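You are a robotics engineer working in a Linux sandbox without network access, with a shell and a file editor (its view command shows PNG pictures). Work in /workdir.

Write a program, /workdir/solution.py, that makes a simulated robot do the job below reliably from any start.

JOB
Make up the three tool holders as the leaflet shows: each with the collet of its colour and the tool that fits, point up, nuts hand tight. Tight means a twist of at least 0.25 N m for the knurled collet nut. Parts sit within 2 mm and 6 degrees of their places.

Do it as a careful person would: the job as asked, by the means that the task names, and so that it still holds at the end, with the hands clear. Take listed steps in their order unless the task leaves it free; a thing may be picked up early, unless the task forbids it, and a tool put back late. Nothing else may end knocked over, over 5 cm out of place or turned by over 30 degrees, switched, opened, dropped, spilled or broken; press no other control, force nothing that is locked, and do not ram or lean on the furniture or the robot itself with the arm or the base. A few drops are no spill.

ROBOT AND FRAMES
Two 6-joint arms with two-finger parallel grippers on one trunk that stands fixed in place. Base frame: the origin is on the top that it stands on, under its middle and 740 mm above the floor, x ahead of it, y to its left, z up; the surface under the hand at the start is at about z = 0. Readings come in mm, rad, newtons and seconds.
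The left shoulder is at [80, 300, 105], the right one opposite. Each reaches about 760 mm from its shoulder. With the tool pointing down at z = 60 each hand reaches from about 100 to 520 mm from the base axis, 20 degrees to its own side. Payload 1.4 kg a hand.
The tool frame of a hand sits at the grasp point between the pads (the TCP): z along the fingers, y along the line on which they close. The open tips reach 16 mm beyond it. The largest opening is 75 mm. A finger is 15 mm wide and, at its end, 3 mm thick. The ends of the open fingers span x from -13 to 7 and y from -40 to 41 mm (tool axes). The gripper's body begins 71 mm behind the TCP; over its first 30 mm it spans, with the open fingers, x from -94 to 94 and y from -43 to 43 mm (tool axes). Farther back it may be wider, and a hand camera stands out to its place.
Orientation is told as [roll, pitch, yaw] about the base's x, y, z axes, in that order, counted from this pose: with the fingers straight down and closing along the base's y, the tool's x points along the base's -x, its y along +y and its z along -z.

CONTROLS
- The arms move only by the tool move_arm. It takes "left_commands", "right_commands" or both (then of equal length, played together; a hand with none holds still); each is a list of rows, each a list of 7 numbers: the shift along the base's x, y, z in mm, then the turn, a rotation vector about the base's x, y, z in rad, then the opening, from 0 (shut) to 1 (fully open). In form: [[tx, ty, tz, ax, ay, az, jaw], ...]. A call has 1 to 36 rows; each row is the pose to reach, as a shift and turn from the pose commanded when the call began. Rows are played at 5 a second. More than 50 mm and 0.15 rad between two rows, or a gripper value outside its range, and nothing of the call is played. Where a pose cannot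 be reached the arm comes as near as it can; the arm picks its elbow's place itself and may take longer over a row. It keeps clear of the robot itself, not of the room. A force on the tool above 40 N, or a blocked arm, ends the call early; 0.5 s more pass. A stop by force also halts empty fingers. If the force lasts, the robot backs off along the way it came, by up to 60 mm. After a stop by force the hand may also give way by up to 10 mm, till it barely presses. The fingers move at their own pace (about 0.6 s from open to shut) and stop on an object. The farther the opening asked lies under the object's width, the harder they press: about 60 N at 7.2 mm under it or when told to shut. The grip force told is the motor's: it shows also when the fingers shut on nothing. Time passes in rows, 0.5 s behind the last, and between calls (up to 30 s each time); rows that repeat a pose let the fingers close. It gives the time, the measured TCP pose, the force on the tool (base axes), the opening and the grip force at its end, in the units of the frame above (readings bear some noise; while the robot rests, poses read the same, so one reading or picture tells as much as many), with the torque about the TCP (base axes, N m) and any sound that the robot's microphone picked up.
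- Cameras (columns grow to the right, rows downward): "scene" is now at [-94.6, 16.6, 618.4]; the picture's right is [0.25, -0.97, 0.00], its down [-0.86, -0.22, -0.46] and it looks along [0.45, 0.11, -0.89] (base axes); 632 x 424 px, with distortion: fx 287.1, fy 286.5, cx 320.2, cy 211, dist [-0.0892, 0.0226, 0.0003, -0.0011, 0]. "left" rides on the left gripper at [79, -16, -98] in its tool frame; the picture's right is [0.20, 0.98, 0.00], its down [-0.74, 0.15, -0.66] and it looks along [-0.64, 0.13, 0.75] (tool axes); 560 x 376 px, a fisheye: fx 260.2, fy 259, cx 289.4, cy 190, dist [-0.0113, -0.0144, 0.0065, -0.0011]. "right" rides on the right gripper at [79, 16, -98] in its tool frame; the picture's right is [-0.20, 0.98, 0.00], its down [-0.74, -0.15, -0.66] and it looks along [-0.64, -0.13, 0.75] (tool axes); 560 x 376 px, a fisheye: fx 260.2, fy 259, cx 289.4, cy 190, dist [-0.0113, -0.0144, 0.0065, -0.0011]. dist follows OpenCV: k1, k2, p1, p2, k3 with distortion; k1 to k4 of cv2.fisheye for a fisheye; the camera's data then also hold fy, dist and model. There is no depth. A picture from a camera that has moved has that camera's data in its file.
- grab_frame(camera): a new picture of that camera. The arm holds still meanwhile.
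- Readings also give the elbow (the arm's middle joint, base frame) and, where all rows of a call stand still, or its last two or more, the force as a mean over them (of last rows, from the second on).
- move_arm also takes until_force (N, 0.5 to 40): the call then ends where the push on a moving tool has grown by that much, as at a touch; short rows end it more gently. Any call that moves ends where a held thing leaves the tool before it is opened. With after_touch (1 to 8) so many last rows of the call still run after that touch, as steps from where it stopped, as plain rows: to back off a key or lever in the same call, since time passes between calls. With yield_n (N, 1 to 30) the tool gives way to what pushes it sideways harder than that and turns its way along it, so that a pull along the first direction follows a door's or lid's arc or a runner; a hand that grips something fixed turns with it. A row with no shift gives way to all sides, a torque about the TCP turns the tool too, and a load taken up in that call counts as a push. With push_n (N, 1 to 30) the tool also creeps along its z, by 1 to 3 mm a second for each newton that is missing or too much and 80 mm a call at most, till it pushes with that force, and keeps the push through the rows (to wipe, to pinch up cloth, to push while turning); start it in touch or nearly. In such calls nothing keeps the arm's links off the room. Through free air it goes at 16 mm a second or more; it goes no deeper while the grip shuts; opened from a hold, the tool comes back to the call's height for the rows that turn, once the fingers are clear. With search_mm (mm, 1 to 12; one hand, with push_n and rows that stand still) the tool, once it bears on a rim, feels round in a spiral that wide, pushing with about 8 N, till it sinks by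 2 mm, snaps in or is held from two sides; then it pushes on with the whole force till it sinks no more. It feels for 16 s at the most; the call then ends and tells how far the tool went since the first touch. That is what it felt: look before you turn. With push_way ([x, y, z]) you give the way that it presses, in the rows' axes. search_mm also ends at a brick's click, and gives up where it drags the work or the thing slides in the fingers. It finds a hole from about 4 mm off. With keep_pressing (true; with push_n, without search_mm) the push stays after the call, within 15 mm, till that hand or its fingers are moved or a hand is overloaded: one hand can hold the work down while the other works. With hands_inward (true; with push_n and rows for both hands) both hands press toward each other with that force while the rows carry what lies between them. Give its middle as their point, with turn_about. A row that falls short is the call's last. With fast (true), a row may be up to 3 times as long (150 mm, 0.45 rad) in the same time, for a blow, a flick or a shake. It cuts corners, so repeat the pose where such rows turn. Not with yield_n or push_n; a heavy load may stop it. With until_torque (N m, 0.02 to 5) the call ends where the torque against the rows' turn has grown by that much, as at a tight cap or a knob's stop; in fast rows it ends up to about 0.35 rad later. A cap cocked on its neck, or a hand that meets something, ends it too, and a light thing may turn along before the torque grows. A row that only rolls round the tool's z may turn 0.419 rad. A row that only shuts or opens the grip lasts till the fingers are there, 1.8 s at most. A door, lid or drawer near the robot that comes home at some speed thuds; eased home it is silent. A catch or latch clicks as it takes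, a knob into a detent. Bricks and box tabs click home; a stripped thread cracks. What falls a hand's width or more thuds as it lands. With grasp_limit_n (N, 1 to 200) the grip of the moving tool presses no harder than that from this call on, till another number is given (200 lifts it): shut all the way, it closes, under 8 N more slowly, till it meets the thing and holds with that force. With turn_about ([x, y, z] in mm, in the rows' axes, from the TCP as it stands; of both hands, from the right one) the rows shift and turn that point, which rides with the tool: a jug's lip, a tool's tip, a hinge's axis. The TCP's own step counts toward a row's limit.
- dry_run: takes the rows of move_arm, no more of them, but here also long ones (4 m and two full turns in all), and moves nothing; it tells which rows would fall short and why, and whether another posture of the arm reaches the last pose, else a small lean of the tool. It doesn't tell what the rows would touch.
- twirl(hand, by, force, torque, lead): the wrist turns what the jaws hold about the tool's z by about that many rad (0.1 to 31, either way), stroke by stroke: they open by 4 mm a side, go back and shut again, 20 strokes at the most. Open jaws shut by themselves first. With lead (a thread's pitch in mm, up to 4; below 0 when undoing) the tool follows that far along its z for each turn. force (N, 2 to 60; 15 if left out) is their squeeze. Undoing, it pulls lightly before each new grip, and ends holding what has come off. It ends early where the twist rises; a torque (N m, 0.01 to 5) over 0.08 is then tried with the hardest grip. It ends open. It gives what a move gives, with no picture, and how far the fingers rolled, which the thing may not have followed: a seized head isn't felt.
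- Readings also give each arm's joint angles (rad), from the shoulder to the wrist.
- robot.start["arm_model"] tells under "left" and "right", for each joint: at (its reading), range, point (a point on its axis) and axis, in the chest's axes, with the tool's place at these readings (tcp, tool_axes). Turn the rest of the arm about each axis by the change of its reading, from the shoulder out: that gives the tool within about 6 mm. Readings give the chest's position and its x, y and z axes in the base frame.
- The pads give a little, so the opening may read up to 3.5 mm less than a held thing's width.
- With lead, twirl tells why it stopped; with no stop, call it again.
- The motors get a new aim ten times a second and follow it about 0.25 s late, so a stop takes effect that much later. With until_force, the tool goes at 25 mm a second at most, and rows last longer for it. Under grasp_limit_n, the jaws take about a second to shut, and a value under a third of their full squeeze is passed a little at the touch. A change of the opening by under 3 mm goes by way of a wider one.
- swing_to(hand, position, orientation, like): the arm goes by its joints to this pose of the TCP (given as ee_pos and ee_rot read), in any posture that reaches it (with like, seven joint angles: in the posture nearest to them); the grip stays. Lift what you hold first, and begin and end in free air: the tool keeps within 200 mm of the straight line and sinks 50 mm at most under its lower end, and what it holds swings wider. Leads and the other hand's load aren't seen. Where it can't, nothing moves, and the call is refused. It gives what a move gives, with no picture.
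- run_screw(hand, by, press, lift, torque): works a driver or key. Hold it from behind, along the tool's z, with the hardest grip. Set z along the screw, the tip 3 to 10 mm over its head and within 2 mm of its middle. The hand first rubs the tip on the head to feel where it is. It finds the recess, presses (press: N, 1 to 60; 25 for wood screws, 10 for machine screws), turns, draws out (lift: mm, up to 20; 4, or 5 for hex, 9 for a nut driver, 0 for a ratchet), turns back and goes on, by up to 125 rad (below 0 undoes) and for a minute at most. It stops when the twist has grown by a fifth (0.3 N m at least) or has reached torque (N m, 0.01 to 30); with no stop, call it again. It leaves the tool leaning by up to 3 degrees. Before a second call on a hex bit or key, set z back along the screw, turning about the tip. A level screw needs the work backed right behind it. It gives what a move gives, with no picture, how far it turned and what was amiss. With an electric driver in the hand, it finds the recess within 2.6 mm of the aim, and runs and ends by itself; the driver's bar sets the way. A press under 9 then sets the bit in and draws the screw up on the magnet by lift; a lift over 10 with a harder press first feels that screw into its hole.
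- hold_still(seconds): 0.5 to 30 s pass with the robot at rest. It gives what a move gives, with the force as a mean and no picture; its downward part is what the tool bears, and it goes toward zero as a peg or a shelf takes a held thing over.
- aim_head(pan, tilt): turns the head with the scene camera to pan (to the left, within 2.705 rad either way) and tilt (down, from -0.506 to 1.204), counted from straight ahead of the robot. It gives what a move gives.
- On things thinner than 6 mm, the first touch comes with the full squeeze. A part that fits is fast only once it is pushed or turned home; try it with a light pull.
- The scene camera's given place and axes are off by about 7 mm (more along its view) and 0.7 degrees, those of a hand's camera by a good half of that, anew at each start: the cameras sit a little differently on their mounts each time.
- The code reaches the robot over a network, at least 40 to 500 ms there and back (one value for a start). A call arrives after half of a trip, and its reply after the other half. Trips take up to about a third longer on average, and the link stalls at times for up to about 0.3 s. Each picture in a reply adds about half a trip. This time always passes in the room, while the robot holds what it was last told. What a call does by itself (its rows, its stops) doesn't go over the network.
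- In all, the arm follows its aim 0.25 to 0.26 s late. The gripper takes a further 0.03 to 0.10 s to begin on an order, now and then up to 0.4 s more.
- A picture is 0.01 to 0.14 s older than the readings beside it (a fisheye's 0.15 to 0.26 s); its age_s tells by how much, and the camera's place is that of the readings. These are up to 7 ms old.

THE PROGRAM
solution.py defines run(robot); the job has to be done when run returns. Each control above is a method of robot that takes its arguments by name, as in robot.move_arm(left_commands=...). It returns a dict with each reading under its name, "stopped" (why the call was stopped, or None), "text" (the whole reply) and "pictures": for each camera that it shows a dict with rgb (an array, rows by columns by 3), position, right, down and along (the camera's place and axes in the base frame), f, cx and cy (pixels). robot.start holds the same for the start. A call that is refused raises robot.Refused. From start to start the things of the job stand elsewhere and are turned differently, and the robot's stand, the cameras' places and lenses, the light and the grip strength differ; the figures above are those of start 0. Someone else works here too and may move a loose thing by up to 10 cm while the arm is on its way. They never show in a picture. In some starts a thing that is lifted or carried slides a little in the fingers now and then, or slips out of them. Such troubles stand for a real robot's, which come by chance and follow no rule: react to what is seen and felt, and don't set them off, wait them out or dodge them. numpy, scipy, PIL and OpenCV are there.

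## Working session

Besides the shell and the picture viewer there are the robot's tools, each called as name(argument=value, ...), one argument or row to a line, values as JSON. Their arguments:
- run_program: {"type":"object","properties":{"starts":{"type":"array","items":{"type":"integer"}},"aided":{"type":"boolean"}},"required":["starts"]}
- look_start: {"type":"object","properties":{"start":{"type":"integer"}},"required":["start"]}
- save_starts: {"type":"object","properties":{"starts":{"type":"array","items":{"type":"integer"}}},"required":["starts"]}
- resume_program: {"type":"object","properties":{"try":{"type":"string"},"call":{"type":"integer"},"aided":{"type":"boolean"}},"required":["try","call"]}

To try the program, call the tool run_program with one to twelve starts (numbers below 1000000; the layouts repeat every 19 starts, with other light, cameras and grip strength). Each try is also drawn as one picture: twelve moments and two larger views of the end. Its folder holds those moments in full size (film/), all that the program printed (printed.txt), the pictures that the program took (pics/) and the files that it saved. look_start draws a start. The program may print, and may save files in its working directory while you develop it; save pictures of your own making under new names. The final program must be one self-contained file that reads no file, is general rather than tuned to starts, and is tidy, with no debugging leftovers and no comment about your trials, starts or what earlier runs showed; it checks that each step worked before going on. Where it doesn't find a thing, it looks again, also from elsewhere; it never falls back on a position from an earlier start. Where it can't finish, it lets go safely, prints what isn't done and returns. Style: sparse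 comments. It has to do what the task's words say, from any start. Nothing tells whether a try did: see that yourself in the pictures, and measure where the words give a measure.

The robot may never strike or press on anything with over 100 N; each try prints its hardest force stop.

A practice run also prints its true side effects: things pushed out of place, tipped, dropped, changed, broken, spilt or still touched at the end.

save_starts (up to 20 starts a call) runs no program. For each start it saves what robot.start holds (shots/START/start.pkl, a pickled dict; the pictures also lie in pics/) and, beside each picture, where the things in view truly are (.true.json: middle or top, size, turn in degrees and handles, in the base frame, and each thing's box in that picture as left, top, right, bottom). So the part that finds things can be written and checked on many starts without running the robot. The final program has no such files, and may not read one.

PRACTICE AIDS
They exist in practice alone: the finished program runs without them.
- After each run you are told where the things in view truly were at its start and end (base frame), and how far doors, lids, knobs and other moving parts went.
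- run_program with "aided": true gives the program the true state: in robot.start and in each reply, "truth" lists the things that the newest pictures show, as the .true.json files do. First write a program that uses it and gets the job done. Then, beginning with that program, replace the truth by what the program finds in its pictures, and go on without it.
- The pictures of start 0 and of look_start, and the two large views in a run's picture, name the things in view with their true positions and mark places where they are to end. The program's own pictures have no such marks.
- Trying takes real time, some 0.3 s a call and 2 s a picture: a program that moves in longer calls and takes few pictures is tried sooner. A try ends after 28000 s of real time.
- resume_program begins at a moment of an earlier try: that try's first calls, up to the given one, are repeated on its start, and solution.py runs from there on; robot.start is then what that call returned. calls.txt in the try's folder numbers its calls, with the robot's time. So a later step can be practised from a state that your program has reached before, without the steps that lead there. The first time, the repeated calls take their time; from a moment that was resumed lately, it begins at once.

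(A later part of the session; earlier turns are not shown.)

```bash
cd /workdir; cat src/f_scene.py src/g_plan.py
```

```text
class Thing:
    def __init__(self, name, shape, pose=None):
        self.name, self.shape, self.pose = name, shape, pose


class Part(Thing):
    """A collet, tool or nut. `holder` is set while it sits on one, `slot` while it stands in the tool block."""

    def __init__(self, kind, colour=None):
        shape = NUT if kind == 'nut' else (COLLETS if kind == 'collet' else TOOLS)[colour]
        super().__init__(kind if colour is None else f'{kind} for the {colour} holder', shape)
        self.kind, self.colour, self.width = kind, colour, np.ceil(2 * shape.radius)
        self.tint = colour if kind == 'collet' else dict(red='yellow', blue='pale').get(colour, 'dark')
        self.holder = self.slot = self.last = None
        self.turned = 0.

    def lose(self):
        self.last, self.pose, self.holder, self.turned = self.pose or self.last, None, None, 0.

    @property
    def middle(self):
        return self.pose(UP * self.shape.height / 2)


class Sighting:
    """A shape fitted to a picture, from a first pose and within the given freedoms (6 by n)."""

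    def __init__(self, pic, shape, pose, freedoms, others=(), pivot=None):
        eye, view = pic.pose.p, pic.pose.inv()
        placed = lambda x: pose.moved(*(freedoms @ x).reshape(2, 3), pivot)
        others = [t for t in others if norm(np.cross(unit(pose.p - eye), t.pose(UP * t.shape.height / 2) - eye))
                  < t.shape.radius + t.shape.height / 2 + shape.radius + shape.height]

        def outline(x):
            edges = shape.edges(placed(x), eye)
            for thing in others:
                edges = edges[~thing.shape.hides(thing.pose, eye, edges.X, .3)]
            return edges.placed(placed(x).inv())

        self.fit = best_fit(pic, lambda x: view @ placed(x), outline, freedoms.shape[1])
        self.pose, self.score = placed(self.fit.x), self.fit.score


def on_bench(shift, turn=0., rise=2.):
    return np.diag([shift, shift, rise, .004, .004, turn])


def silhouette(pic, pose, pieces):
    mask = np.zeros_like(pic.free)
    for piece in pieces:
        X = pic.pose.local(pose(piece))
        if (X[:, 2] > 5).any():
            fill(mask, pic.lens(X[X[:, 2] > 5]))
    return mask


def paint(pic, part, pose, clear):
    """How well a part's colour fills its outline, and how much of it shows just outside."""
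    inside = silhouette(pic, pose, part.shape.pieces(24 if part.kind == 'collet' else -1)) > 0
    width = int(np.sqrt(inside.sum()) / 10) + 1
    around = grown(inside, 2 * width + 1) & ~grown(inside, width) & clear
    tint = pic.tints[part.tint]
    return tint[inside & clear].sum() / ((inside & clear).sum() + 3), tint[around].sum() / (around.sum() + 3)


def peaks(score, floor, apart, most):
    score, found = score.copy(), []
    while len(found) < most and score.max() > floor:
        i, j = np.unravel_index(score.argmax(), score.shape)
        found.append((i, j))
        score[max(i - apart, 0):i + apart + 1, max(j - apart, 0):j + apart + 1] = floor
    return found


def standing_out(layer, known, inner, outer):
    """Mean of a top view under one stencil less its mean under another, where it is known."""
    spread = lambda image, k: cv2.filter2D(image.astype(np.float32), -1, k.astype(np.float32), borderType=0)
    means = [spread(layer * known, k) / (spread(known, k) + .12 * k.sum()) for k in (inner, outer)]
    return 1.12 * (means[0] - means[1])


class Scene:
    """What is known of the bench."""

    CENTRE, HALF = (310, 0), (400, 850)

    def __init__(self, arms):
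        self.arms, self.fixture = arms, None
        self.fixed = [Thing('post', POST_FOOT, Pose()), Thing('post', POST, Pose(R=rot((0, -.44, 0))))]
        self.feet = {arm: Thing('arm', ARM_FOOT, Pose(arm.base * (1, 1, 0))) for arm in arms}
        self.fixed += [Thing('arm plate', ARM_PLATE, foot.pose) for foot in self.feet.values()]
        self.holders = {}
        self.leaflet = Thing('leaflet', LEAFLET)
        self.tool_block, self.collet_block = Thing('tool block', TOOL_BLOCK), Thing('collet block', COLLET_BLOCK)
        self.collets, self.tools = ({c: Part(kind, c) for c in COLOURS} for kind in ('collet', 'tool'))
        self.nuts = [Part('nut') for _ in COLOURS]

    @property
    def parts(self):
        return [*self.collets.values(), *self.tools.values(), *self.nuts]

    def things(self, *but):
        everything = [*self.fixed, *self.feet.values(), *self.holders.values(), self.leaflet, self.tool_block,
                      self.collet_block, *self.parts]
        return [t for t in everything if t.pose is not None and t not in but]

    def clear_of(self, pic, things):
        mask = np.zeros_like(pic.free)
        for thing in things:
            mask |= silhouette(pic, thing.pose, thing.shape.pieces())
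        return (pic.free > 0) & ~grown(mask, 2)

    def hide_arms(self, pic, arms):
        for arm in arms:
            X, r = arm.body(arm.q, arm.gap)
            X = pic.pose.local(X)
            ahead = X[:, 2] > .3 * norm(X)
            X, r = X[ahead], r[ahead] + np.where((r[ahead] < 50) & (not arm.views), 22, 6)
            sizes = norm(pic.lens(X + r[:, None] * unit(np.cross(X, UP))) - pic.lens(X))
            for (u, v), size in zip(pic.lens(X), sizes):
                cv2.circle(pic.free, (int(u), int(v)), int(size) + 1, 0, -1)

    def spots(self, pic, tint, radius, heights, clear, centre, half):
        """Places where something round of that colour seems to be."""
        step = max(2., radius / 7)
        places = grid(centre, half, step)
        pixels = [pic.project(places + UP * z) for z in heights]
        seen = [sample(clear.astype(np.uint8), uv, cv2.INTER_NEAREST) > 0 for uv in pixels]
        layer = np.min([np.where(s, sample(pic.tints[tint], uv), 1) for s, uv in zip(seen, pixels)], 0)
        n = int(1.6 * radius / step) + 1
        r = norm(grid((0, 0), n * step, step))
        score = standing_out(layer, np.any(seen, 0), r < radius, (r > radius + 3) & (r < n * step))
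        return [places[ij] for ij in peaks(score, .25, int(1.5 * radius / step), 10)]

    def slabs(self, pic, height, inner, outer, angles, clear, centre, half, most):
        """Poses at which a pale patch matches stencils, given as (x from, x to, half length)."""
        places = grid(centre, half, 5)
        uv = pic.project(places + UP * height)
        layer, known = sample(pic.tints['pale'], uv), sample(clear.astype(np.uint8), uv, cv2.INTER_NEAREST)
        cells, scores = grid((0, 0), 5 * (int(np.hypot(outer[0], outer[2]) / 5) + 1), 5), []
        for a in angles:
            x, y, _ = np.moveaxis(cells @ rot(UP * a), -1, 0)
            within = [(x > x0) & (x < x1) & (np.abs(y) < h) for x0, x1, h in (inner, outer)]
            scores.append(standing_out(layer, known, within[0], within[1] & ~within[0]))
        best = np.argmax(scores, 0)
        return [Pose(places[ij], rot(UP * angles[best[ij]])) for ij in peaks(np.max(scores, 0), .4, 10, most)]

    def find_fixture(self, pic):
        bands = [self.spots(pic, c, 10, (70,), pic.free > 0, self.CENTRE, self.HALF) for c in COLOURS]
        bands = [(p + 14 * unit((p - pic.pose.p) * (1, 1, 0)), i) for i, spots in enumerate(bands) for p in spots]
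        guesses = []
        for (a, i), (b, j) in combinations(bands, 2):
            apart, turn = norm(a - b), np.arctan((b - a)[0] / ((a - b)[1] + 1e-9))
            middles = [a, b] if abs(apart - 100) < 16 else [(a + b) / 2] if abs(apart - 200) < 18 else []
            guesses += [Pose(middle, rot(UP * turn)) for middle in middles if i != j]
        given, best = pic.pose, 100
        for guess in guesses:
            placed = lambda x: guess.moved(x[:3] * 8, UP * x[3] * .03)
            fit = best_fit(pic, lambda x: given.inv() @ placed(x),
                           lambda x: fixture_edges(Pose(), placed(x).local(given.p)), 4)
            ring = Edges.circle(70 * UP, 16.5, 3).X
            ring = ring[ring[:, 0] < -8]
            seen = np.array([[sample(pic.tints[c], pic.project(pose(ring))).mean() for c in COLOURS]
                             for pose in holder_poses(placed(fit.x))])
            order = max(permutations(range(3)), key=lambda order: seen[range(3), order].sum())
            if fit.score > .58 and fit.count > best and np.median(seen[range(3), order]) > .25:
                best, found, colours = fit.count, placed(fit.x), [COLOURS[i] for i in order]
        if best == 100:
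            return False
        self.fixture = Pose(found.p * (1, 1, 0), found.R)
        poses = holder_poses(self.fixture)
        self.holders = {c: Thing(f'{c} holder', HOLDER, pose) for c, pose in zip(colours, poses)}
        self.fixed += [Thing('plate', PLATE, self.fixture)] + [Thing('lug', LUG, p @ Pose((34, 0, 0))) for p in poses]
        return True

    def register(self, pic, doubt, extra=()):
        """Corrects a picture's pose by the fixture; gives the result's covariance if it worked."""
        guess, wide = pic.pose, np.sqrt(np.trace(doubt[3:, 3:]))
        others = [t for t in self.things() if isinstance(t, Part) or t is self.tool_block] + list(extra)
        root = 1.5 * np.linalg.cholesky(doubt)
        camera = lambda x: guess.moved(*(root @ x).reshape(2, 3))

        def outline(x):
            eye = camera(x).p
            edges = fixture_edges(self.fixture, eye)
            for thing in others:
                edges = edges[~thing.shape.hides(thing.pose, eye, edges.X, 1)]
            return edges

        effort = (4, (7, 6, 5, 4, 3, 2, 1.5, 1.5)) if wide > .03 else (1, (4, 3, 2, 1.5, 1.5))
        fit = best_fit(pic, lambda x: camera(x).inv(), outline, 6, *effort)
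        pic.fit = fit
        if fit.score > .45 and fit.count > 80:
            pic.pose = camera(fit.x)
            return root @ np.linalg.inv(fit.info / 4 + .05 * np.eye(6)) @ root.T

    def find_leaflet(self, pic):
        guesses = self.slabs(pic, 0, (0, 25, 210), (-25, 25, 235), np.arange(-1.2, 1.2, .05), pic.free > 0,
                             self.CENTRE, self.HALF, 3)
        fits = [Sighting(pic, LEAFLET, g, on_bench(15, .04, 4)) for g in guesses]
        fits = [f for f in fits if f.score > .5 and f.fit.count > 40]
        if fits:
            self.leaflet.pose = max(fits, key=lambda f: f.fit.count).pose

    def slot_tints(self, pic, block):
        """For each slot of a tool block at that pose, how much it looks like each tool."""
        seen = []
        for slot in TOOL_SLOTS:
            uv = pic.project(block(slot + UP * np.arange(28., 62, 2)[:, None]))
            seen.append([(sample(pic.tints[t.tint], uv) * pic.shows(uv)).mean() for t in self.tools.values()])
        return np.array(seen)

    def find_blocks(self, pic, centre=CENTRE, half=HALF):
        others = self.things(self.tool_block, self.collet_block, *self.tools.values())
        clear = self.clear_of(pic, [t for t in others if not isinstance(t, Part)])
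        guesses = self.slabs(pic, 18, (-28, 28, 85), (-48, 48, 107), np.arange(-1.55, 1.6, .1), clear, centre, half, 4)
        fits = [Sighting(pic, shape, guess, on_bench(8, .06), others)
                for guess in guesses for shape in (TOOL_BLOCK, COLLET_BLOCK)]
        full, empty = (sorted((f for f in some if min(f.fit.share(0), f.fit.share(1)) > .45 and f.fit.count > 30),
                              key=lambda f: -f.fit.count) for some in (fits[::2], fits[1::2]))
        empty = [f for f in empty if f.fit.share(2) > .6]
        if empty:
            self.collet_block.pose = empty[0].pose
        full = [f for f in full if not empty or norm(f.pose.p - empty[0].pose.p) > 70]
        return bool(full) and self.set_tool_block(pic, full[0].pose)

    def set_tool_block(self, pic, pose):
        before = self.tool_block.pose
        if before is None:
            seen = self.slot_tints(pic, pose)
            order = max(permutations(range(3)), key=lambda order: seen[order, range(3)] @ (2, 1, .2))
            if seen[order[0], 0] < .3 or seen[order[1], 1] < .3:
                return False
            for tool, slot in zip(self.tools.values(), order):
                tool.slot = Pose(TOOL_SLOTS[slot])
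        elif pose.R[:, 0] @ before.R[:, 0] < 0:
            pose = pose.moved(turn=UP * np.pi)
        self.tool_block.pose = pose
        for tool in self.in_block:
            tool.pose = Pose(pose(tool.slot.p))
        return True

    @property
    def in_block(self):
        return [tool for tool in self.tools.values() if tool.slot]

    def sightings(self, pic, part, centre=CENTRE, half=HALF):
        """Where parts like this one show on the bench, the best first."""
        others = self.things(*(p for p in self.parts if p.shape is part.shape and p.holder is None))
        alike = [t for t in others if t in self.holders.values() or getattr(t, 'tint', None) == part.tint]
        clear = self.clear_of(pic, others if part.tint == 'dark' else alike)
        radius, heights = (20, (3, 19)) if part.kind == 'nut' else (12, (27, 32))
        found = []
        for place in self.spots(pic, part.tint, radius, heights, clear, centre, half):
            seen = Sighting(pic, part.shape, Pose(place), on_bench(5), others)
            inside, outside = paint(pic, part, seen.pose, clear)
            uv = pic.project(Edges.circle(place, 45, 6).X)
            bench = sample(pic.tints['bench'], uv)[sample(clear.astype(np.uint8), uv, cv2.INTER_NEAREST) > 0]
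            room = min(t.shape.distance(t.pose, [seen.pose(10 * UP)])[0] for t in others)
            seen.merit = seen.score + inside - outside
            seen.why = np.array([seen.score, inside, outside, bench.sum() / (len(bench) + 1), room, seen.fit.count])
            if seen.score > .45 and inside - outside > .45 and bench.sum() > .3 * len(bench) + 1 and room > 4:
                found.append(seen)
        found.sort(key=lambda seen: -seen.merit)
        return [s for i, s in enumerate(found) if all(norm(s.pose.p - t.pose.p) > 30 for t in found[:i])]

    def free_places(self, part, near):
        """Open places on the bench, the best first."""
        places = grid(near, 240, 20)
        points = places.reshape(-1, 3)
        room = np.min([t.shape.distance(t.pose, points + 10 * UP) for t in self.things(part)], 0)
        merit = np.where((room > 45) & (points[:, 0] > 90), np.minimum(room, 90) - .25 * norm(points - near), -999)
        return [places[ij] for ij in peaks(merit.reshape(places.shape[:2]), -999, 3, 8)]

    def loose(self, parts):
        return [p for p in parts if p.holder is None and all(p is not arm.held for arm in self.arms)]

    def notice(self, pic, centre=CENTRE, half=HALF):
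        """Updates the places of the loose things from a picture, and gives the parts that it shows."""
        shown = self.in_block if self.find_blocks(pic, centre, half) else []
        for group in [*([c] for c in self.collets.values()), self.nuts]:
            loose = self.loose(group)
            found = self.sightings(pic, loose[0], centre, half)[:len(loose)] if loose else []
            apart = np.array([[150 if p.pose is None else norm(s.pose.p - p.pose.p) for s in found] for p in loose])
            for i, j in zip(*linear_sum_assignment(np.sqrt(apart))) if found else ():
                if apart[i, j] <= 150 or len(loose) == len(found):
                    loose[i].pose = found[j].pose
                    shown.append(loose[i])
        return shown


SPINS = np.radians(np.arange(-180, 180, 12))


def stance(arm, yaw, radius, height, pitch=0.):
    place = arm.base * (1, 1, 0) + radius * heading(yaw) + height * UP
    return arm.solve(Pose(place, rot(yaw * UP) @ rot((0, -pitch, 0)) @ DOWN))


def hold_of(part, tilt):
    """Pose of a part in the tool frame, when the fingers meet its axis at an angle."""
    R = DOWN @ rot((0, tilt, 0))
    pad = np.array([-3., 0, 4] if part.kind == 'nut' else [-1., 0, 8])
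    lowest = (([(7.2, 0, 16), (-4.7, 0, 16)] - pad) @ R[:, 2]).min()
    tips = dict(nut=3.5, collet=18.5, tool=part.shape.height - 29)[part.kind]
    return Pose(pad - (tips - lowest) * R[:, 2], R)


def hand_at(place, spin, hold):
    return place @ Pose(R=rot(spin * UP)) @ hold.inv()


class Room:
    """The free space of one arm, while the other one is at rest."""

    def __init__(self, scene, arm, gap, skip=()):
        self.arm, self.gap = arm, gap
        self.things = scene.things(scene.feet[arm], arm.held, *skip)
        self.centres = np.array([t.pose(UP * t.shape.height / 2) for t in self.things])
        self.sizes = np.array([np.hypot(t.shape.radius, t.shape.height / 2) for t in self.things])
        other, = (a for a in scene.arms if a is not arm)
        self.other = other.body(other.rest, other.gap)
        self.load = np.zeros((0, 4))

    def at(self, q):
        """Least distance to anything; the fingertips may come nearer than the rest."""
        X, r = self.arm.body(q, self.gap)
        hand = r < 50
        shoulder, elbow = self.arm.skeleton(q)[:2]
        own = np.r_[np.linspace(shoulder, elbow, 6)[:4], [self.arm.base * (1, 1, .4)]]
        apart = (norm(X[hand, None] - own) - r[hand, None]).min(1)
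        least = .7 * min(apart[:-CAMERA_BALLS].min() - 46, apart.min() - 34)
        r = r + np.clip(.4 * (r - 6), 0, 5)
        least = min(least, 4 * (X[:, 2] - r).min())
        X, r = np.r_[X, self.arm.real(q)(self.load[:, :3])], np.r_[r, self.load[:, 3]]
        least = min(least, (norm(X[:, None] - self.other[0]) - r[:, None] - self.other[1]).min() - 10, 60)
        bounds = (norm(X[:, None] - self.centres) - r[:, None]).min(0) - self.sizes
        for i in np.argsort(bounds):
            if bounds[i] < least:
                thing = self.things[i]
                least = min(least, (thing.shape.distance(thing.pose, X) - r).min())
        return least

    def cost(self, poses):
        """How awkward it is to take these poses one after another; infinite if the arm can't."""
        qs = []
        for pose in poses:
            qs.append(self.arm.solve(pose))
            if self.arm.slack(qs[-1]) < .04 or abs(qs[-1][4]) > 1.2:
                return np.inf
        room = min(map(self.at, qs))
        if room < 1:
            return np.inf
        slack, side, roll = min(map(self.arm.slack, qs)), *np.abs(qs).max(0)[4:]
        failed = sum(2 * ramp(norm(turn), .8, 0) for shift, turn in map(poses[0].to, self.arm.shunned)
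                     if norm(shift) < 20)
        return 3 * ramp(room, 20, 0) ** 2 + 1.5 * ramp(slack, .2, .04) ** 2 + .5 * side ** 2 + .1 * roll ** 2 + failed

    def hidden(self, point, eye, grow):
        near = norm(np.cross(self.centres - eye, unit(point - eye))) < self.sizes + grow
        return any(t.shape.distance(t.pose, [point])[0] > grow + 2 and t.shape.hides(t.pose, eye, [point], grow)[0]
                   for t in compress(self.things, near))

    def vantage(self, point, distance, dislike, margin):
        """Motor angles from which the hand's camera has a good view of a point."""
        arm, options = self.arm, []
        for spin, pitch, far in product(SPINS, (0, .2, .45, .7), (.85, 1, 1.25, 1.6, 2.2)):
            R = rot(spin * UP) @ rot((0, -pitch, 0)) @ DOWN
            eye = point - far * distance * R @ (-.39, 0, .92)
            q = arm.solve(Pose(eye - R @ (79, 0, -98), R))
            if arm.slack(q) > .04 and abs(q[4]) < 1.1:
                options.append((2 * abs(np.log(far)) + .2 * q[4] ** 2 + .05 * q[5] ** 2 + dislike(q, eye), q, eye))
        for _, q, eye in sorted(options, key=lambda option: option[0]):
            if self.at(q) > margin and not self.hidden(point, eye, 13):
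                return q
        raise Trouble('there is no place to look from')

    def route(self, start, end, margin):
        """Motor angles along a free way between two postures; a load is kept upright if it can be."""
        arm = self.arm

        def upright(q):
            pose = arm.real(q)
            return arm.solve(pose.moved(turn=swing((pose @ arm.hold).z, UP)))

        manners = [(np.copy, margin, 300), (np.copy, margin / 2, 600)]
        if arm.held:
            shape = arm.held.shape
            heights = np.linspace(min(shape.radius, 11), shape.height - min(shape.radius, 11), 6)
            self.load = np.c_[arm.hold(heights[:, None] * UP), np.full(6, 1.1 * shape.radius)]
            if max(angle((arm.real(q) @ arm.hold).z, UP) for q in (start, end)) < .12:
                manners.insert(0, (upright, .8 * margin, 200))
        for manner in manners:
            if path := self.connect(start, end, *manner):
                return path
        raise Trouble('there is no free way for the arm')

    def connect(self, start, end, posture, margin, tries):
        arm, ends = self.arm, [(q, self.at(q) - 2) for q in (start, end)]
        span = lambda a, b: norm((b - a) * arm.LEVERS)
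        steps = lambda a, b: np.linspace(a, b, int(span(a, b) / 18) + 2)[1:]
        slack = min(.02, arm.slack(start) - .01)

        def allowed(q):
            return arm.slack(q) > slack and self.at(q) > min(margin, *(room + .12 * span(q, e) for e, room in ends))

        free = lambda a, b: all(allowed(posture(q)) for q in [*steps(a, b)[::-4], *steps(a, b)])
        chance, high = np.random.default_rng(0), stance(arm, 0, 250, 260, .75)
        trees, whole = ([[start]], [[end]]), [start, end] if free(start, end) else None
        for i in range(tries):
            if whole:
                return [posture(q) for a, b in zip(whole, whole[1:]) for q in steps(a, b)][:-1] + [end]
            mine, theirs = trees[i % 2], trees[1 - i % 2]
            path = mine[0 if i < 12 else chance.integers(len(mine))]
            q = path[-1] + (high - path[-1]) * (0, 1, 1, 1, 1, 1) * ((i // 2 + 1) / 6 if i < 12 else chance.random())
            q = posture(q + chance.normal(size=6) * (.3, .25, .3, .3, .2, .6) * (i >= 12) * chance.random())
            if free(path[-1], q):
                mine.append(path + [q])
                for back in sorted(theirs, key=lambda back: span(back[-1], q))[:3]:
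                    if not whole and free(q, back[-1]):
                        whole = (mine[-1] + back[::-1])[::-1 if i % 2 else 1]
```

```bash
cd /workdir; cat src/h_rig.py src/i_job.py
```

```text
class Rig:
    """The robot at its bench: looks, and moves one arm at a time through free space."""

    HEAD_DOUBT = np.diag([5, 5, 10, .009, .009, .009]) ** 2

    def __init__(self, robot):
        self.robot = robot
        self.arms = [Arm(robot, name) for name in HANDS]
        self.scene = Scene(self.arms)

    def other(self, arm):
        return self.arms[arm is self.arms[0]]

    def look(self, arm):
        """Takes a picture by hand; where it shows the fixture, the arm learns where it really is."""
        trim, arm.trim = arm.trim, Pose()
        pic = arm.picture()
        self.scene.hide_arms(pic, [self.other(arm)])
        play, doubt = arm.camera_doubt(arm.q)
        covariance = self.scene.register(pic, play + doubt)
        if covariance is None:
            arm.trim, pic.pose = trim, trim @ pic.pose
        else:
            arm.learn(lambda error: np.r_[pic.pose.to(arm.real(arm.q, error) @ arm.mount(error))], play + covariance)
            arm.trim = pic.pose @ (arm.tool @ arm.mount()).inv()
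            arm.views += 1
        pic.anchored = covariance is not None
        return pic

    def glance(self, data=None):
        """Brings the scene up to date from the head's camera."""
        scene, pic = self.scene, Picture(data or self.robot.grab_frame(camera='scene')['pictures']['scene'])
        scene.hide_arms(pic, self.arms)
        if scene.fixture or scene.find_fixture(pic):
            scene.register(pic, self.HEAD_DOUBT)
            scene.find_leaflet(pic)
            scene.notice(pic)
        return pic

    def travel(self, arm, q, gap=None):
        self.park(self.other(arm))
        self.drive(arm, q, gap)

    def drive(self, arm, q, gap=None):
        room = Room(self.scene, arm, max(gap or 0, arm.gap))
        path = room.route(arm.joints(arm.aim), q, 25 if arm.views else 45)
        arm.trim, arm.lead = Pose(), arm.FRICTION.copy()
        arm.play(arm.paced(path, 28 if arm.held else 38) + [q], gap)

    def park(self, arm):
        if norm(arm.rest - arm.q) > .15:
            self.drive(arm, arm.rest)

    def view(self, arm, point, dislike=lambda q, eye: 0):
        room = Room(self.scene, arm, arm.OPENING)
        self.travel(arm, room.vantage(point, 210, dislike, 25 if arm.views else 45), arm.OPENING)
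        return self.look(arm)

    def calibrate(self, arm):
        """Looks at the fixture with the wrist bent in different ways."""
        nearest = min((h.pose.p for h in self.scene.holders.values()), key=lambda p: norm(p - arm.base))
        for wrist in ((0, 0, 0), (-.3, .5, 1.2), (-1.1, 0, 0), (-.3, -.5, -1.2), (-.5, 0, 0), (0, 0, .6), (0, 0, -.6)):
            if arm.views < 4:
                pic = self.view(arm, nearest + 60 * UP, lambda q, eye: norm((q[3:] - wrist) * (3, 2, 1)))
                if pic.anchored:
                    self.scene.notice(pic)
        if arm.views < 2:
            raise Trouble(f'the {arm.name} camera does not find the fixture')

    def survey(self):
        scene = self.scene
        self.glance(self.robot.start['pictures']['scene'])
        for pan, tilt in ((0, 1.), (-.4, .9), (.4, .9), (0, 1.2)):
            if not (scene.fixture and scene.leaflet.pose):
                self.robot.aim_head(pan=pan, tilt=tilt)
                self.glance()
        if not scene.fixture:
            raise Trouble('the holders are not to be seen')
        self.robot.aim_head(pan=0, tilt=1.05)
        for arm in self.arms:
            self.calibrate(arm)
            arm.rest = stance(arm, 1.5 * np.sign(arm.base[1]), 230, 230, .55)
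            self.park(arm)
        self.glance()

    def search(self, part):
        """Looks for a part from one place after another, beginning where it was last."""
        scene = self.scene
        places = [arm.base * (1, 1, 0) + r * heading(a * np.sign(arm.base[1])) for r, a in
                  ((160, .7), (330, .7), (240, 1.7), (300, -.2), (230, -1.1), (450, -.5), (480, .2))
                  for arm in self.arms[::-1]]
        if part.last:
            places = sorted([part.last.p * (1, 1, 0)] + places, key=lambda p: norm(p - part.last.p))
        for place in places:
            arm = min(self.arms, key=lambda arm: norm(arm.base - place))
            try:
                scene.notice(self.view(arm, place + 15 * UP))
            except Trouble:
                continue
            if part.pose is None:
                self.glance()
            if part.pose:
                return
        raise Trouble('it is nowhere to be seen')


class Target:
    """Where a part is to go: its pose there, from how far above it comes, and what it may touch."""

    def __init__(self, pose, rise=40., skip=()):
        self.pose, self.rise, self.skip = pose, rise, skip


class Job(Rig):
    TILTS = (.2, 0, .35, .5, -.2, .65, -.4, .8, 1.)
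    NUDGES = [(0, 0, 0)] * 3 + [(1, 0, 0), (-1, 0, 0), (0, .8, 0), (0, -.8, 0), (2, 0, 0), (-2, 0, 0)]
    TWIST = .6

    def __init__(self, robot):
        super().__init__(robot)
        self.tight, self.troubles = set(), {}

    def stack(self, colour):
        return [self.scene.holders[colour], *(p for p in self.scene.parts if p.holder == colour)]

    def on(self, colour, kind):
        return next((p for p in self.stack(colour)[1:] if p.kind == kind), None)

    def over(self, colour, height):
        return Pose(self.scene.holders[colour].pose.p + height * UP)

    def seat(self, kind, colour):
        stack = self.stack(colour)
        top = max(t.pose.p[2] + t.shape.height for t in stack)
        return Target(self.over(colour, SEATS[kind]), top + (26 if kind == 'tool' else 16) - SEATS[kind], stack)

    def access(self, arm, part, hold, target):
        """The cost and the spin of the best way down to a target with that hold."""
        room = Room(self.scene, arm, part.width + 18, [part, *target.skip])
        grasps = [hand_at(target.pose, spin, hold) for spin in SPINS]
        costs = [room.cost([g.moved(f * target.rise * UP) for f in (0, 1, .5)]) for g in grasps]
        waist, best = target.pose(UP * min(part.shape.height - 8, 28)), (np.inf, 0.)
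        for cost, i in sorted(zip(costs, range(len(costs)))):
            if cost < best[0]:
                eyes = [grasps[i](arm.given_mount.p) + rise * UP for rise in (0, target.rise)]
                best = min(best, (cost + sum(room.hidden(waist, eye, 4) for eye in eyes), SPINS[i]))
        return best

    def plan(self, part, start, target):
        """The cost, arm, hold and spin of the best pick from which the part can go to the target."""
        best = np.inf, None, None, None
        for tilt, arm in product(self.TILTS, self.arms):
            hold, cost = hold_of(part, tilt), 2 * (tilt - .15) ** 2
            if cost < best[0]:
                cost += self.access(arm, part, hold, target)[0]
            if cost < best[0]:
                more, spin = self.access(arm, part, hold, Target(start))
                if cost + more < best[0]:
                    best = cost + more, arm, hold, spin
        return best

    def fetch(self, part, seat):
        """Picks a part up for its seat, by way of a free place on the bench where that is easier."""
        cost, *pick = self.plan(part, part.pose, seat)
        stop = None
        for place in self.scene.free_places(part, (240, 0, 0))[:4] if part.kind != 'tool' else ():
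            if cost > 1.5:
                first, second = self.plan(part, part.pose, Target(Pose(place))), self.plan(part, Pose(place), seat)
                if first[0] + second[0] + 1 < cost:
                    cost, pick, stop = first[0] + second[0] + 1, first[1:], Target(Pose(place))
        if cost == np.inf:
            raise Trouble('it is out of reach')
        LOG and print('PLAN', part.name, cost, pick[0].name, angle(pick[1].z, -UP), pick[2], part.pose.p, stop and stop.pose.p)  #D
        self.pick(part, *pick)
        if stop:
            self.set_down(pick[0], stop)

    def set_down(self, arm, target):
        part = arm.held
        spin = self.access(arm, part, arm.hold, target)[1]
        at = lambda rise: hand_at(target.pose.moved(rise * UP), spin, arm.hold)
        self.travel(arm, arm.solve(at(40)))
        self.regard(arm)
        arm.settle(at(7), 1.5, 8)
        arm.go(at(-4), 2, free=False)
        self.release(arm)
        part.pose = Pose(part.pose.p * (1, 1, 0) + target.pose.p * UP, target.pose.R)
        arm.go(at(40), 8, free=False)

    def measure(self, pic, part, shift):
        """Fits a part that rests somewhere near its known pose, and tells whether it shows there."""
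        scene, start, rise = self.scene, Pose(part.pose.p * (1, 1, 0)), .5
        if part.slot:
            level = scene.tool_block.pose.moved(-scene.tool_block.pose.p * UP, swing(scene.tool_block.pose.z, UP))
            block = Sighting(pic, TOOL_BLOCK, level, on_bench(3, .03, .25), scene.things(scene.tool_block))
            if block.score > .4:
                scene.set_tool_block(pic, block.pose)
            start, shift, rise = part.pose, .5, .05
        seen = Sighting(pic, part.shape, start, on_bench(shift, rise=rise), scene.things(part))
        LOG and print('measure', part.name, seen.score, seen.pose.p - start.p, LOG.off(part, seen.pose))  #D
        if seen.score > .3:
            part.pose = seen.pose
        return seen.score > .3 or part.slot and block.score > .4

    def pick(self, part, arm, hold, spin):
        scene, expected, gap = self.scene, part.pose, part.width + 18
        at = lambda rise: hand_at(Pose(part.pose.p + rise * UP, expected.R), spin, hold)
        arm.shunned.append(at(0))
        self.travel(arm, arm.solve(at(40)), gap)
        if part not in scene.notice(self.look(arm), expected.p, 170):
            part.lose()
            raise Trouble('it is not where it was')
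        arm.shunned.pop()
        if norm(part.pose.p - expected.p) > 18 or Room(scene, arm, gap, [part]).cost([at(0), at(20)]) == np.inf:
            raise Trouble('it stands elsewhere')
        try:
            arm.settle(at(35), 1.5)
            arm.settle(at(4), 1.5, 8)
            if not self.measure(self.look(arm), part, 3):
                raise Trouble('it is not where it was')
            arm.settle(at(0), .7)
            arm.grip(0)
            if not arm.spans(part):
                raise Trouble('the fingers did not close on it')
            self.measure(self.look(arm), part, 1.5)
        except Trouble:
            arm.shunned.append(at(0))
            arm.grip(gap)
            arm.go(arm.tool.moved(max(at(40).p[2] - arm.tool.p[2], 2) * UP), free=False)
            raise
        arm.held, arm.hold, part.slot = part, arm.tool.inv() @ part.pose @ Pose(R=rot(spin * UP)), None
        arm.go(arm.tool.moved(42 * UP), 5, free=False)
        self.regard(arm)

    def regard(self, arm):
        """Looks where the hand is, and whether the part has slid or swung in the fingers."""
        part, pic = arm.held, self.look(arm)
        pose, pad, side, none = arm.load, arm.tool(6 * UP), arm.tool.R[:, 1], np.zeros(3)
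        ray = unit(pose.p - pic.pose.p)
        across = np.c_[np.r_[.4 * side, none], np.r_[.4 * np.cross(ray, side), none], np.r_[none, .01 * ray]]
        merit = lambda fit: sum(map(fit.share, range(3))) if part.kind == 'tool' else 3 * fit.score
        for _ in range(4):
            guesses = [(0, pose)] + [(.25, pose.moved(-by * pose.z)) for by in range(-4, 25, 2) if by]
            guesses += [(.35, pose.moved(turn=by * side, about=pad)) for by in .05 * np.r_[-6:0, 1:7]]
            seen = [(doubt, Sighting(pic, part.shape, g, across, self.scene.things(part), pad)) for doubt, g in guesses]
            doubt, best = max(seen, key=lambda s: merit(s[1].fit) - s[0])
            LOG and print('regard', merit(seen[0][1].fit), merit(best.fit), (pose.inv() @ best.pose).p, 'SLID %s' % doubt * bool(doubt), LOG.off(part, best.pose))  #D
            pose = best.pose
            if not doubt:
                break
        part.pose, arm.hold = pose, arm.tool.inv() @ pose

    def touch(self, arm, height):
        """The held part's lower end bears on a face at that height, which tells how far it is from the camera."""
        load, eye = arm.load, (arm.tool @ arm.mount()).p
        end = eye + (load.p - eye) * (height - eye[2]) / (load.p[2] - eye[2])
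        gripped = load(load.local(arm.tool(6 * UP)) * UP)
        arm.hold = arm.tool.inv() @ load.moved(end - load.p, swing(load.z, gripped - end))

    def put(self, arm, colour):
        part, target = arm.held, self.seat(arm.held.kind, colour)
        mouth, high = MOUTHS[part.kind], SEATS[part.kind] + target.rise
        within, entered, floor = dict(collet=(.8, 86, 79), tool=(.45, 88, 79), nut=(.6, 97, 90))[part.kind]
        cost, spin = self.access(arm, part, arm.hold, target)
        if cost == np.inf:
            self.put_away(arm)
            raise Trouble('the holder is out of reach with this hold')
        at = lambda height: hand_at(self.over(colour, height), spin, arm.hold)
        self.travel(arm, arm.solve(at(high)))
        self.regard(arm)
        arm.settle(at(high), 1.5)
        try:
            for nudge in self.NUDGES:
                aim = lambda height: at(height).moved(rot(spin * UP) @ nudge)
                astray = lambda: norm((arm.load.p - (aim(0) @ arm.hold).p)[:2])
                for _ in range(4):
                    arm.settle(aim(mouth + 3), within, 6)
                    self.regard(arm)
                    if astray() < 1.6 * within:
                        break
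                LOG and print('hover', nudge, arm.load.p - self.over(colour, 0).p, arm.force)  #D
                for height in np.linspace(mouth, floor, round((mouth - floor) / 10) + 1)[1:]:
                    arm.go(aim(height), 2.5, free=False)
                    LOG and print('  sank', arm.load.p - self.over(colour, 0).p, arm.force)  #D
                    if arm.load.p[2] > height + 5.5:
                        break
                if arm.load.p[2] < entered and astray() < 7:
                    break
                if part.kind == 'tool' and abs(arm.load.p[2] - mouth) < 12:
                    self.touch(arm, mouth - .3)
                arm.go(arm.tool.moved(UP * max(mouth + 4 - arm.load.p[2], 2)), 4, free=False)
            else:
                raise Trouble('it does not go in')
        except Trouble:
            if arm.held:
                arm.go(arm.tool.moved(UP * max(high - arm.load.p[2], 2)), 6, free=False)
            raise
        self.release(arm)
        part.pose, part.holder = target.pose, colour
        arm.go(self.above(arm, arm.tool), 8, free=False)
        self.check(arm, part)

    def put_away(self, arm):
        """Sets down what the hand holds, on a free place nearby."""
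        targets = [Target(Pose(place)) for place in self.scene.free_places(arm.held, arm.tool.p * (1, 1, 0))]
        self.set_down(arm, min(targets, key=lambda target: self.access(arm, arm.held, arm.hold, target)))

    def release(self, arm):
        part, arm.held = arm.held, None
        arm.play([arm.q])
        arm.grip(part.width + 13)

    def above(self, arm, pose):
        """A pose up and back from a grasp, as far as the arm allows."""
        ways = [pose.moved(rise * UP - back * pose.z) for rise, back in ((20, 25), (0, 40), (26, 0), (0, 25), (0, 10))]
        return next((way for way in ways if arm.slack(arm.solve(way)) > .025), ways[-1])

    def shows(self, pic, part):
        """How far above its supposed place a part on a holder shows; None if it is not there."""
        others = self.scene.things(part)
        seen = Sighting(pic, part.shape, part.pose, on_bench(.3, rise=3), others)
        if part.kind == 'tool':
            ring = Edges.circle(self.over(part.holder, MOUTHS['tool']).p, 8.5, 1).X
            behind = part.shape.hides(part.pose, pic.pose.p, ring, -1.5)
            tint = sample(pic.tints[part.holder], pic.project(ring))
            there = seen.score > .45 or tint[behind].sum() < .4 * tint[~behind].mean() * behind.sum()
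            LOG and print('ring', tint[behind].mean(), tint[~behind].mean())  #D
        else:
            there = seen.score > .35 and paint(pic, part, seen.pose, pic.free > 0)[0] > .3
        LOG and print('check', part.name, seen.score, paint(pic, part, seen.pose, pic.free > 0)[0], seen.pose.p - part.pose.p, LOG.off(part, seen.pose))  #D
        return seen.pose.p[2] - part.pose.p[2] if there and pic.anchored else None

    def check(self, arm, part):
        """Makes sure that a part sits where it should, looking from other sides in case of doubt."""
        eyes, heights = [], []
        for _ in range(3):
            dislike = lambda q, eye: sum(ramp(norm(eye - e), 120, 0) for e in eyes)
            pic = self.view(arm, part.middle, dislike) if eyes else self.look(arm)
            eyes.append(pic.pose.p)
            heights.append(self.shows(pic, part))
            if heights[-1] is not None and abs(heights[-1]) < 2:
                return
        if heights.count(None) > 1:
            part.lose()
            raise Trouble('it is not on the holder')
        raise Trouble('it does not sit at its height')

    def strokes(self, nut):
        """The arm, hold and first and last spin of the longest easy stroke round a nut."""
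        best = 0, None
        for tilt, arm in product(self.TILTS, self.arms):
            hold, room = hold_of(nut, tilt), Room(self.scene, arm, nut.width + 14, self.stack(nut.holder))
            grasps = [hand_at(self.over(nut.holder, NUT_HOME - 3), spin, hold) for spin in SPINS]
            easy = np.array([room.cost([g, g.moved(35 * UP)]) < 1.6 for g in grasps] * 2)
            for i in np.flatnonzero(easy[1:len(SPINS) + 1] & ~easy[:len(SPINS)]):
                span = min(np.argmin(easy[i + 1:]) - 1, 20) * (SPINS[1] - SPINS[0])
                merit = min(span, 2.6) * (1 - .5 * abs(tilt)) * (1 - norm(nut.pose.p - arm.base) / 3000)
                middle, half = SPINS[(i + 1) % len(SPINS)] + span / 2, min(span, 2.8) / 2
                if merit > best[0]:
                    best = merit, (arm, hold, middle + half, middle - half)
        if best[1] is None:
            raise Trouble('there is no room to turn it')
        return best[1]

    def tighten(self, nut):
        colour, gap = nut.holder, nut.width + 14
        arm, hold, first, last = self.strokes(nut)
        LOG and print('strokes', arm.name, angle(hold.z, -UP), first, last)  #D
        middle = (first + last) / 2
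        at = lambda spin, sunk=0: hand_at(nut.pose.moved(-sunk * UP), spin, hold)
        spin = lambda: middle + rotvec(arm.tool.R @ at(middle).R.T)[2]
        twist = lambda: (arm.torque + np.cross(arm.tool.p - nut.pose.p, arm.force) / 1000)[2]

        def arc(end, step=.11, sunk=0):
            return [arm.solve(at(s, sunk)) for s in np.linspace(spin(), end, int(abs(end - spin()) / step) + 2)]

        def turn():
            """Runs the nut down briskly while there is thread left, and feels its way near the end."""
            before, left = spin(), (SEATS['nut'] - NUT_HOME) / THREAD_LEAD - .8 - nut.turned
            by, step, sunk, torque = (left, .11, 3, .6) if left > .3 else (.3, .04, 1, .3)
            if arm.follow(arc(max(last, before - by), step, sunk), free=False, until_torque=torque) or twist() > .25:
                for goal in spin() - .03 * np.arange(1, 8):
                    LOG and print('  twist', twist(), goal, spin(), arm.force)  #D
                    if twist() >= self.TWIST:
                        break
                    arm.play(arc(goal, sunk=1)[1:])
            nut.turned += before - spin()
            nut.pose = self.over(colour, max(NUT_HOME, SEATS['nut'] - nut.turned * THREAD_LEAD))
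            LOG and print('  stroke', nut.turned, twist(), arm.force, (arm.tool @ hold).p - self.over(colour, 0).p)  #D

        arm.shunned.append(at(middle))
        self.travel(arm, arm.solve(self.above(arm, at(middle))), gap)
        arm.shunned.pop()
        self.look(arm)
        arm.settle(self.above(arm, at(middle)), 2)
        arm.settle(at(middle), 1.5, 8)
        try:
            for _ in range(120):
                if not arm.spans(nut) or spin() < last + .1:
                    arm.play([arm.q] * 2, gap)
                    arm.follow(arc(first))
                    arm.settle(at(first), 1.3)
                    arm.grip(0)
                    if not arm.spans(nut):
                        raise Trouble('the fingers did not close on it')
                turn()
                if twist() >= self.TWIST:
                    break
            else:
                raise Trouble('it turns without getting tight')
            LOG and print('TIGHT', nut.turned, twist())  #D
        finally:
            arm.play([arm.q] * 2, gap)
            arm.follow(arc(middle))
            arm.go(self.above(arm, arm.tool), 8, free=False)
        nut.pose = self.over(colour, NUT_HOME)
        self.check(arm, nut)
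        self.tight.add(colour)

    def share(self, parts, colour):
        """Which of several like parts a holder gets, so that all have short ways to go."""
        parts = [p for p in parts if p.pose]
        colours = [colour] + [c for c in COLOURS if c != colour and not self.on(c, parts[0].kind)][:len(parts) - 1]
        ways = [[norm(p.pose.p - self.over(c, 0).p) ** 2 for p in parts] for c in colours]
        return parts[linear_sum_assignment(ways)[1][0]]

    def fit(self, kind, colour):
        """One attempt at getting a part of that kind onto a holder."""
        scene = self.scene
        if not any(arm.held for arm in self.arms) and not self.on(colour, kind):
            parts = scene.loose(dict(collet=[scene.collets[colour]], tool=[scene.tools[colour]], nut=scene.nuts)[kind])
            self.glance()
            if not any(part.pose for part in parts):
                self.search(parts[0])
            self.fetch(self.share(parts, colour), self.seat(kind, colour))
        for arm in self.arms:
            if arm.held:
                self.put(arm, colour)
        if kind == 'nut' and self.on(colour, kind):
            self.tighten(self.on(colour, kind))

    def done(self, kind, colour):
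        return colour in self.tight if kind == 'nut' else self.on(colour, kind) is not None

    def work(self):
        for kind, colour in product(SEATS, COLOURS):
            trouble = None
            for _ in range(8):
                if self.done(kind, colour) or colour in self.troubles:
                    break
                try:
                    self.fit(kind, colour)
                except Trouble as met:
                    trouble = met
                    LOG and print('TROUBLE', kind, colour, trouble)  #D
            if not self.done(kind, colour):
                self.troubles.setdefault(colour, f'its {kind}: {trouble}')
            for arm in self.arms:
                if arm.held:
                    self.put_away(arm)


def run(robot):
    job = Job(robot)
    job.survey()
    job.work()
    for arm in job.arms:
        job.park(arm)
    print('END', job.troubles)
```

```bash
cd /workdir; ls; ls dev; cat dev/build.sh dev/logger.py dev/state.py dev/common.py dev/m.py dev/p dev/sub.py
```

```text
__pycache__
dev
pics
runs
shots
solution.py
src
start0
v
build.sh
cam.py
common.py
ex1.py
ex2.py
ex3.py
ex4.py
ex_base.py
exlib.py
kin.py
logger.py
m.py
mont.py
p
posed.py
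state.py
sub.py
t1.py
t10.py
t11.py
t2.py
t3.py
t4.py
t5.py
t6.py
t7.py
t8.py
t9.py
t_plan.py
t_scene.py
#!/bin/bash
cd /workdir; cat src/*.py dev/logger.py "$@" > solution.py; python3 -m py_compile solution.py
import pickle as _pk, traceback as _tb, time as _tm, builtins as _bi, io as _io, base64 as _b64
_out=[]
def print(*a): _out.append('[%d] '%(len(LOG.log)-1)+' '.join(('%.2f'%v if isinstance(v,(float,np.floating)) else str(v)) for v in a))
def _named():
    N={k:v for k,v in globals().items() if isinstance(v,(Lathe,Prism)) or (isinstance(v,type) and v.__module__==Pose.__module__)}
    N.update({'C'+k:v for k,v in COLLETS.items()});N.update({'T'+k:v for k,v in TOOLS.items()});N['robot']=globals().get('LOG');return N
def _dumps(o):
    I={id(v):k for k,v in _named().items()};b=_io.BytesIO()
    class P(_pk.Pickler):
        def persistent_id(s,o):return I.get(id(o))
    P(b).dump(o);return b.getvalue()
def _loads(b):
    N=_named()
    class U(_pk.Unpickler):
        def persistent_load(s,k):return N[k]
    return U(_io.BytesIO(b)).load()
class _Log:
    def __init__(s,r): s._r=r;s.start=r.start;s.Refused=r.Refused;s.log=[('start',None,r.start)];s.truth=r.start.get('truth');s.T={};s.extra=[];s.states={};s.job=None
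    def __getattr__(s,n):
        f=getattr(s._r,n)
        def g(**k):
            if s.job is not None:s.states[len(s.log)-1]=_dumps(s.job)
            t=_tm.time()
            try:o=f(**k)
            except s.Refused as e:
                s.log.append((n,k,{'text':'REFUSED '+str(e)}));print('REFUSED',e);raise
            s.log.append((n,k,o));s.T.setdefault(n,[]).append(_tm.time()-t)
            if n=='grab_frame' and o.get('truth'):s.truth=o['truth']
            if n!='grab_frame' and s.note():print('  >',s.note())
            return o
        return g
    def note(s):
        return ' | '.join(l for l in s.log[-1][2]['text'].split('\n') if l.strip() and not l.startswith(('left_','right_','chest','head','t:')) and 'joints allow' not in l)
    def true(s,name,near=None):
        if isinstance(name,Part):
            near=name.middle if name.pose is not None else np.zeros(3)
            name='nut' if name.kind=='nut' else name.colour+'-r' if name.kind=='collet' else dict(red='thin',yellow='drill',blue='thick')[name.colour]
        c=[t for t in s.truth or () if name in t['name']]
        if not c:return None
        t=min(c,key=lambda t:norm(np.array(t['centre'])-near));return [int(v) for v in t['centre']],t['tilt'],t['yaw'],t['foot_top_z']
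_run=run
_init=Job.__init__
def _init2(s,r):_init(s,r);LOG.job=s
Job.__init__=_init2
def run(robot):
    global LOG
    LOG=r=_Log(robot);np.set_printoptions(suppress=True,linewidth=170,precision=2);t=_tm.time()
    try:
        if '_STATE' in globals():
            job=_loads(_b64.b64decode(_STATE));r.job=job
            for a in job.arms:a.note(robot.start)
            resumed(job)
        else:_run(r)
    except Exception:print(_tb.format_exc());_bi.print('CRASH')
    finally:
        print('wall',_tm.time()-t,'cpu',_tm.process_time(),{k:(len(v),round(sum(v))) for k,v in r.T.items()})
        _pk.dump(r.log,open('log.pkl','wb'));open('log.txt','w').write('\n'.join(_out)+'\n');_pk.dump((r.extra,r.states),open('extra.pkl','wb'))
def _off(s,part,pose):
    t=s.true(part)
    if t is None or s.job is None:return ''
    if not hasattr(s.job,'F'):
        m=[t for t in s.start.get('truth') or () if 'magn' in t['name']]
        if not m:return ''
        s.job.F=np.array(m[0]['centre'])*(1,1,0)-(360,460,0)
    e=s.job.scene.fixture.local(pose(UP*part.shape.height/2))+s.job.F-t[0]
    return 'err %s true %s tilt %s'%(e.round(1),t[0],t[1])
_Log.off=_off
def resumed(job):
    job.work()
    for arm in job.arms:job.park(arm)
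_reg=Scene.register
def _reg2(s,pic,doubt):
    g=pic.pose;c=_reg(s,pic,doubt);d=g.to(pic.pose);print('look' if pic.fisheye else 'glance',pic.fit.score,int(pic.fit.count),d[0].round(1),np.degrees(d[1]).round(1));return c
Scene.register=_reg2
# state.py run call  -> /tmp/state.py to be added to a build
import sys,glob,pickle,base64
ex,st=pickle.load(open(sorted(glob.glob(f'/workdir/runs/{sys.argv[1]}*'))[0]+'/extra.pkl','rb'))
open('/tmp/state.py','w').write('_STATE=%r\n'%base64.b64encode(st[int(sys.argv[2])]))
import glob,pickle,sys,os,json
os.chdir('/workdir');sys.path.insert(0,'dev')
for f in sorted(glob.glob('src/*.py')): exec(compile(open(f).read(),f,'exec'))
from mont import mont
np.set_printoptions(suppress=True,linewidth=170,precision=2)
def shots(run):
    L=pickle.load(open(sorted(glob.glob(f'runs/{run}*'))[0]+'/log.pkl','rb'));last={};out=[]
    for i,(n,k,o) in enumerate(L):
        if 'left_ee_pos' in o: last=o
        if n=='grab_frame': out.append((i,k['camera'],o['pictures'][k['camera']],last,o.get('truth')))
    return L[0][2],out
def draw(pic,uvs,scale=3,box=None,cols=((0,0,255),(0,255,0),(255,0,255),(0,255,255)),flip=True):
    if box is None:
        a=np.vstack(uvs);lo=np.maximum(a.min(0)-10,0).astype(int);hi=(a.max(0)+10).astype(int);box=(*lo,*hi)
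    im=pic.rgb[box[1]:box[3],box[0]:box[2],::-1].astype(np.uint8)
    if scale>20: scale=scale/max(im.shape[:2])
    im=cv2.resize(im,None,fx=scale,fy=scale,interpolation=cv2.INTER_CUBIC)
    for uv,c in zip(uvs,cols*9):
        for p in (uv-box[:2]+.5)*scale-.5: cv2.circle(im,(int(round(p[0])),int(round(p[1]))),1 if scale>2.5 else 0,c,-1)
    return im[::-1,::-1].copy() if flip and pic.fisheye else im
class Run:
    "a logged try, with the program's state before each call"
    def __init__(s,run,extra=None):
        s.dir=sorted(glob.glob(f'runs/{run}*'))[0];s.L=pickle.load(open(s.dir+'/log.pkl','rb'));s.extra,s.states=pickle.load(open(s.dir+'/extra.pkl','rb'))
    def job(s,i): return _loads(s.states[i])
    def pic(s,i):
        "picture of call i, posed with the state after it"
        n,k,o=s.L[i];c=k['camera'];pic=Picture(o['pictures'][c]);J=s.job(i if i in s.states else i-1)
        if c!='scene':
            a=J.arms[HANDS.index(c)];pic.pose=a.tool@a.mount();pic.free[grown(gripper_mask(pic,a.mount(),a.gap),3)]=0
            J.scene.hide_arms(pic,[b for b in J.arms if b is not a]);return pic,J,a
        J.scene.hide_arms(pic,J.arms);return pic,J,None
    def truth(s,i,name,near=0):
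        c=[t for t in s.L[i][2].get('truth',()) if name in t['name']]
        return min(c,key=lambda t:norm(np.array(t['centre'])-near)) if c else None
import io as _io,pickle as _pk
_s=open('dev/logger.py').read();exec(_s[_s.index('def _named'):_s.index('class _Log')])
LOG=None
if 0:
    class Job:pass
# m.py run cols scale crop|- calls...  -> v/m.png (pictures by call number)
import sys,pickle,glob,cv2,numpy as np
sys.path.insert(0,'/workdir/dev');from mont import mont
run,cols,sc,crop=sys.argv[1:5];L=pickle.load(open(sorted(glob.glob(f'/workdir/runs/{run}*'))[0]+'/log.pkl','rb'));ims=[]
for i in sys.argv[5:]:
    n,k,o=L[int(i)];c=k['camera'] if k else 'scene';im=np.array(o['pictures'][c]['rgb'],np.uint8)[...,::-1]
    if c!='scene':im=im[::-1,::-1]
    if crop!='-':a=[int(v) for v in crop.split(',')];im=im[a[1]:a[3],a[0]:a[2]]
    ims.append(cv2.resize(im,None,fx=float(sc),fy=float(sc),interpolation=cv2.INTER_CUBIC if float(sc)>1 else cv2.INTER_AREA))
mont(ims,'/workdir/v/m.png',int(cols),sys.argv[5:])
#!/bin/bash
awk -F'[][]' -v a=$2 -v b=$3 '$2>=a && $2<=b' /workdir/runs/$1/log.txt | grep -v -E "${4:-zzzz}" | sed 's/ for the / /;s/ holder / /' | cut -c1-170
import sys
def sub(f,a,b):
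    f='/workdir/src/'+f if '/' not in f else f
    s=open(f).read()
    assert s.count(a)==1,(f,s.count(a),a[:70])
    open(f,'w').write(s.replace(a,b))
def cut(f,a,z,b):
    "replace from the start of a up to (not including) z; z=None: to the end"
    f='/workdir/src/'+f if '/' not in f else f
    s=open(f).read()
    assert s.count(a)==1,(f,s.count(a),a[:70])
    i=s.index(a);j=len(s) if z is None else s.index(z,i+1)
    open(f,'w').write(s[:i]+b+s[j:])
```

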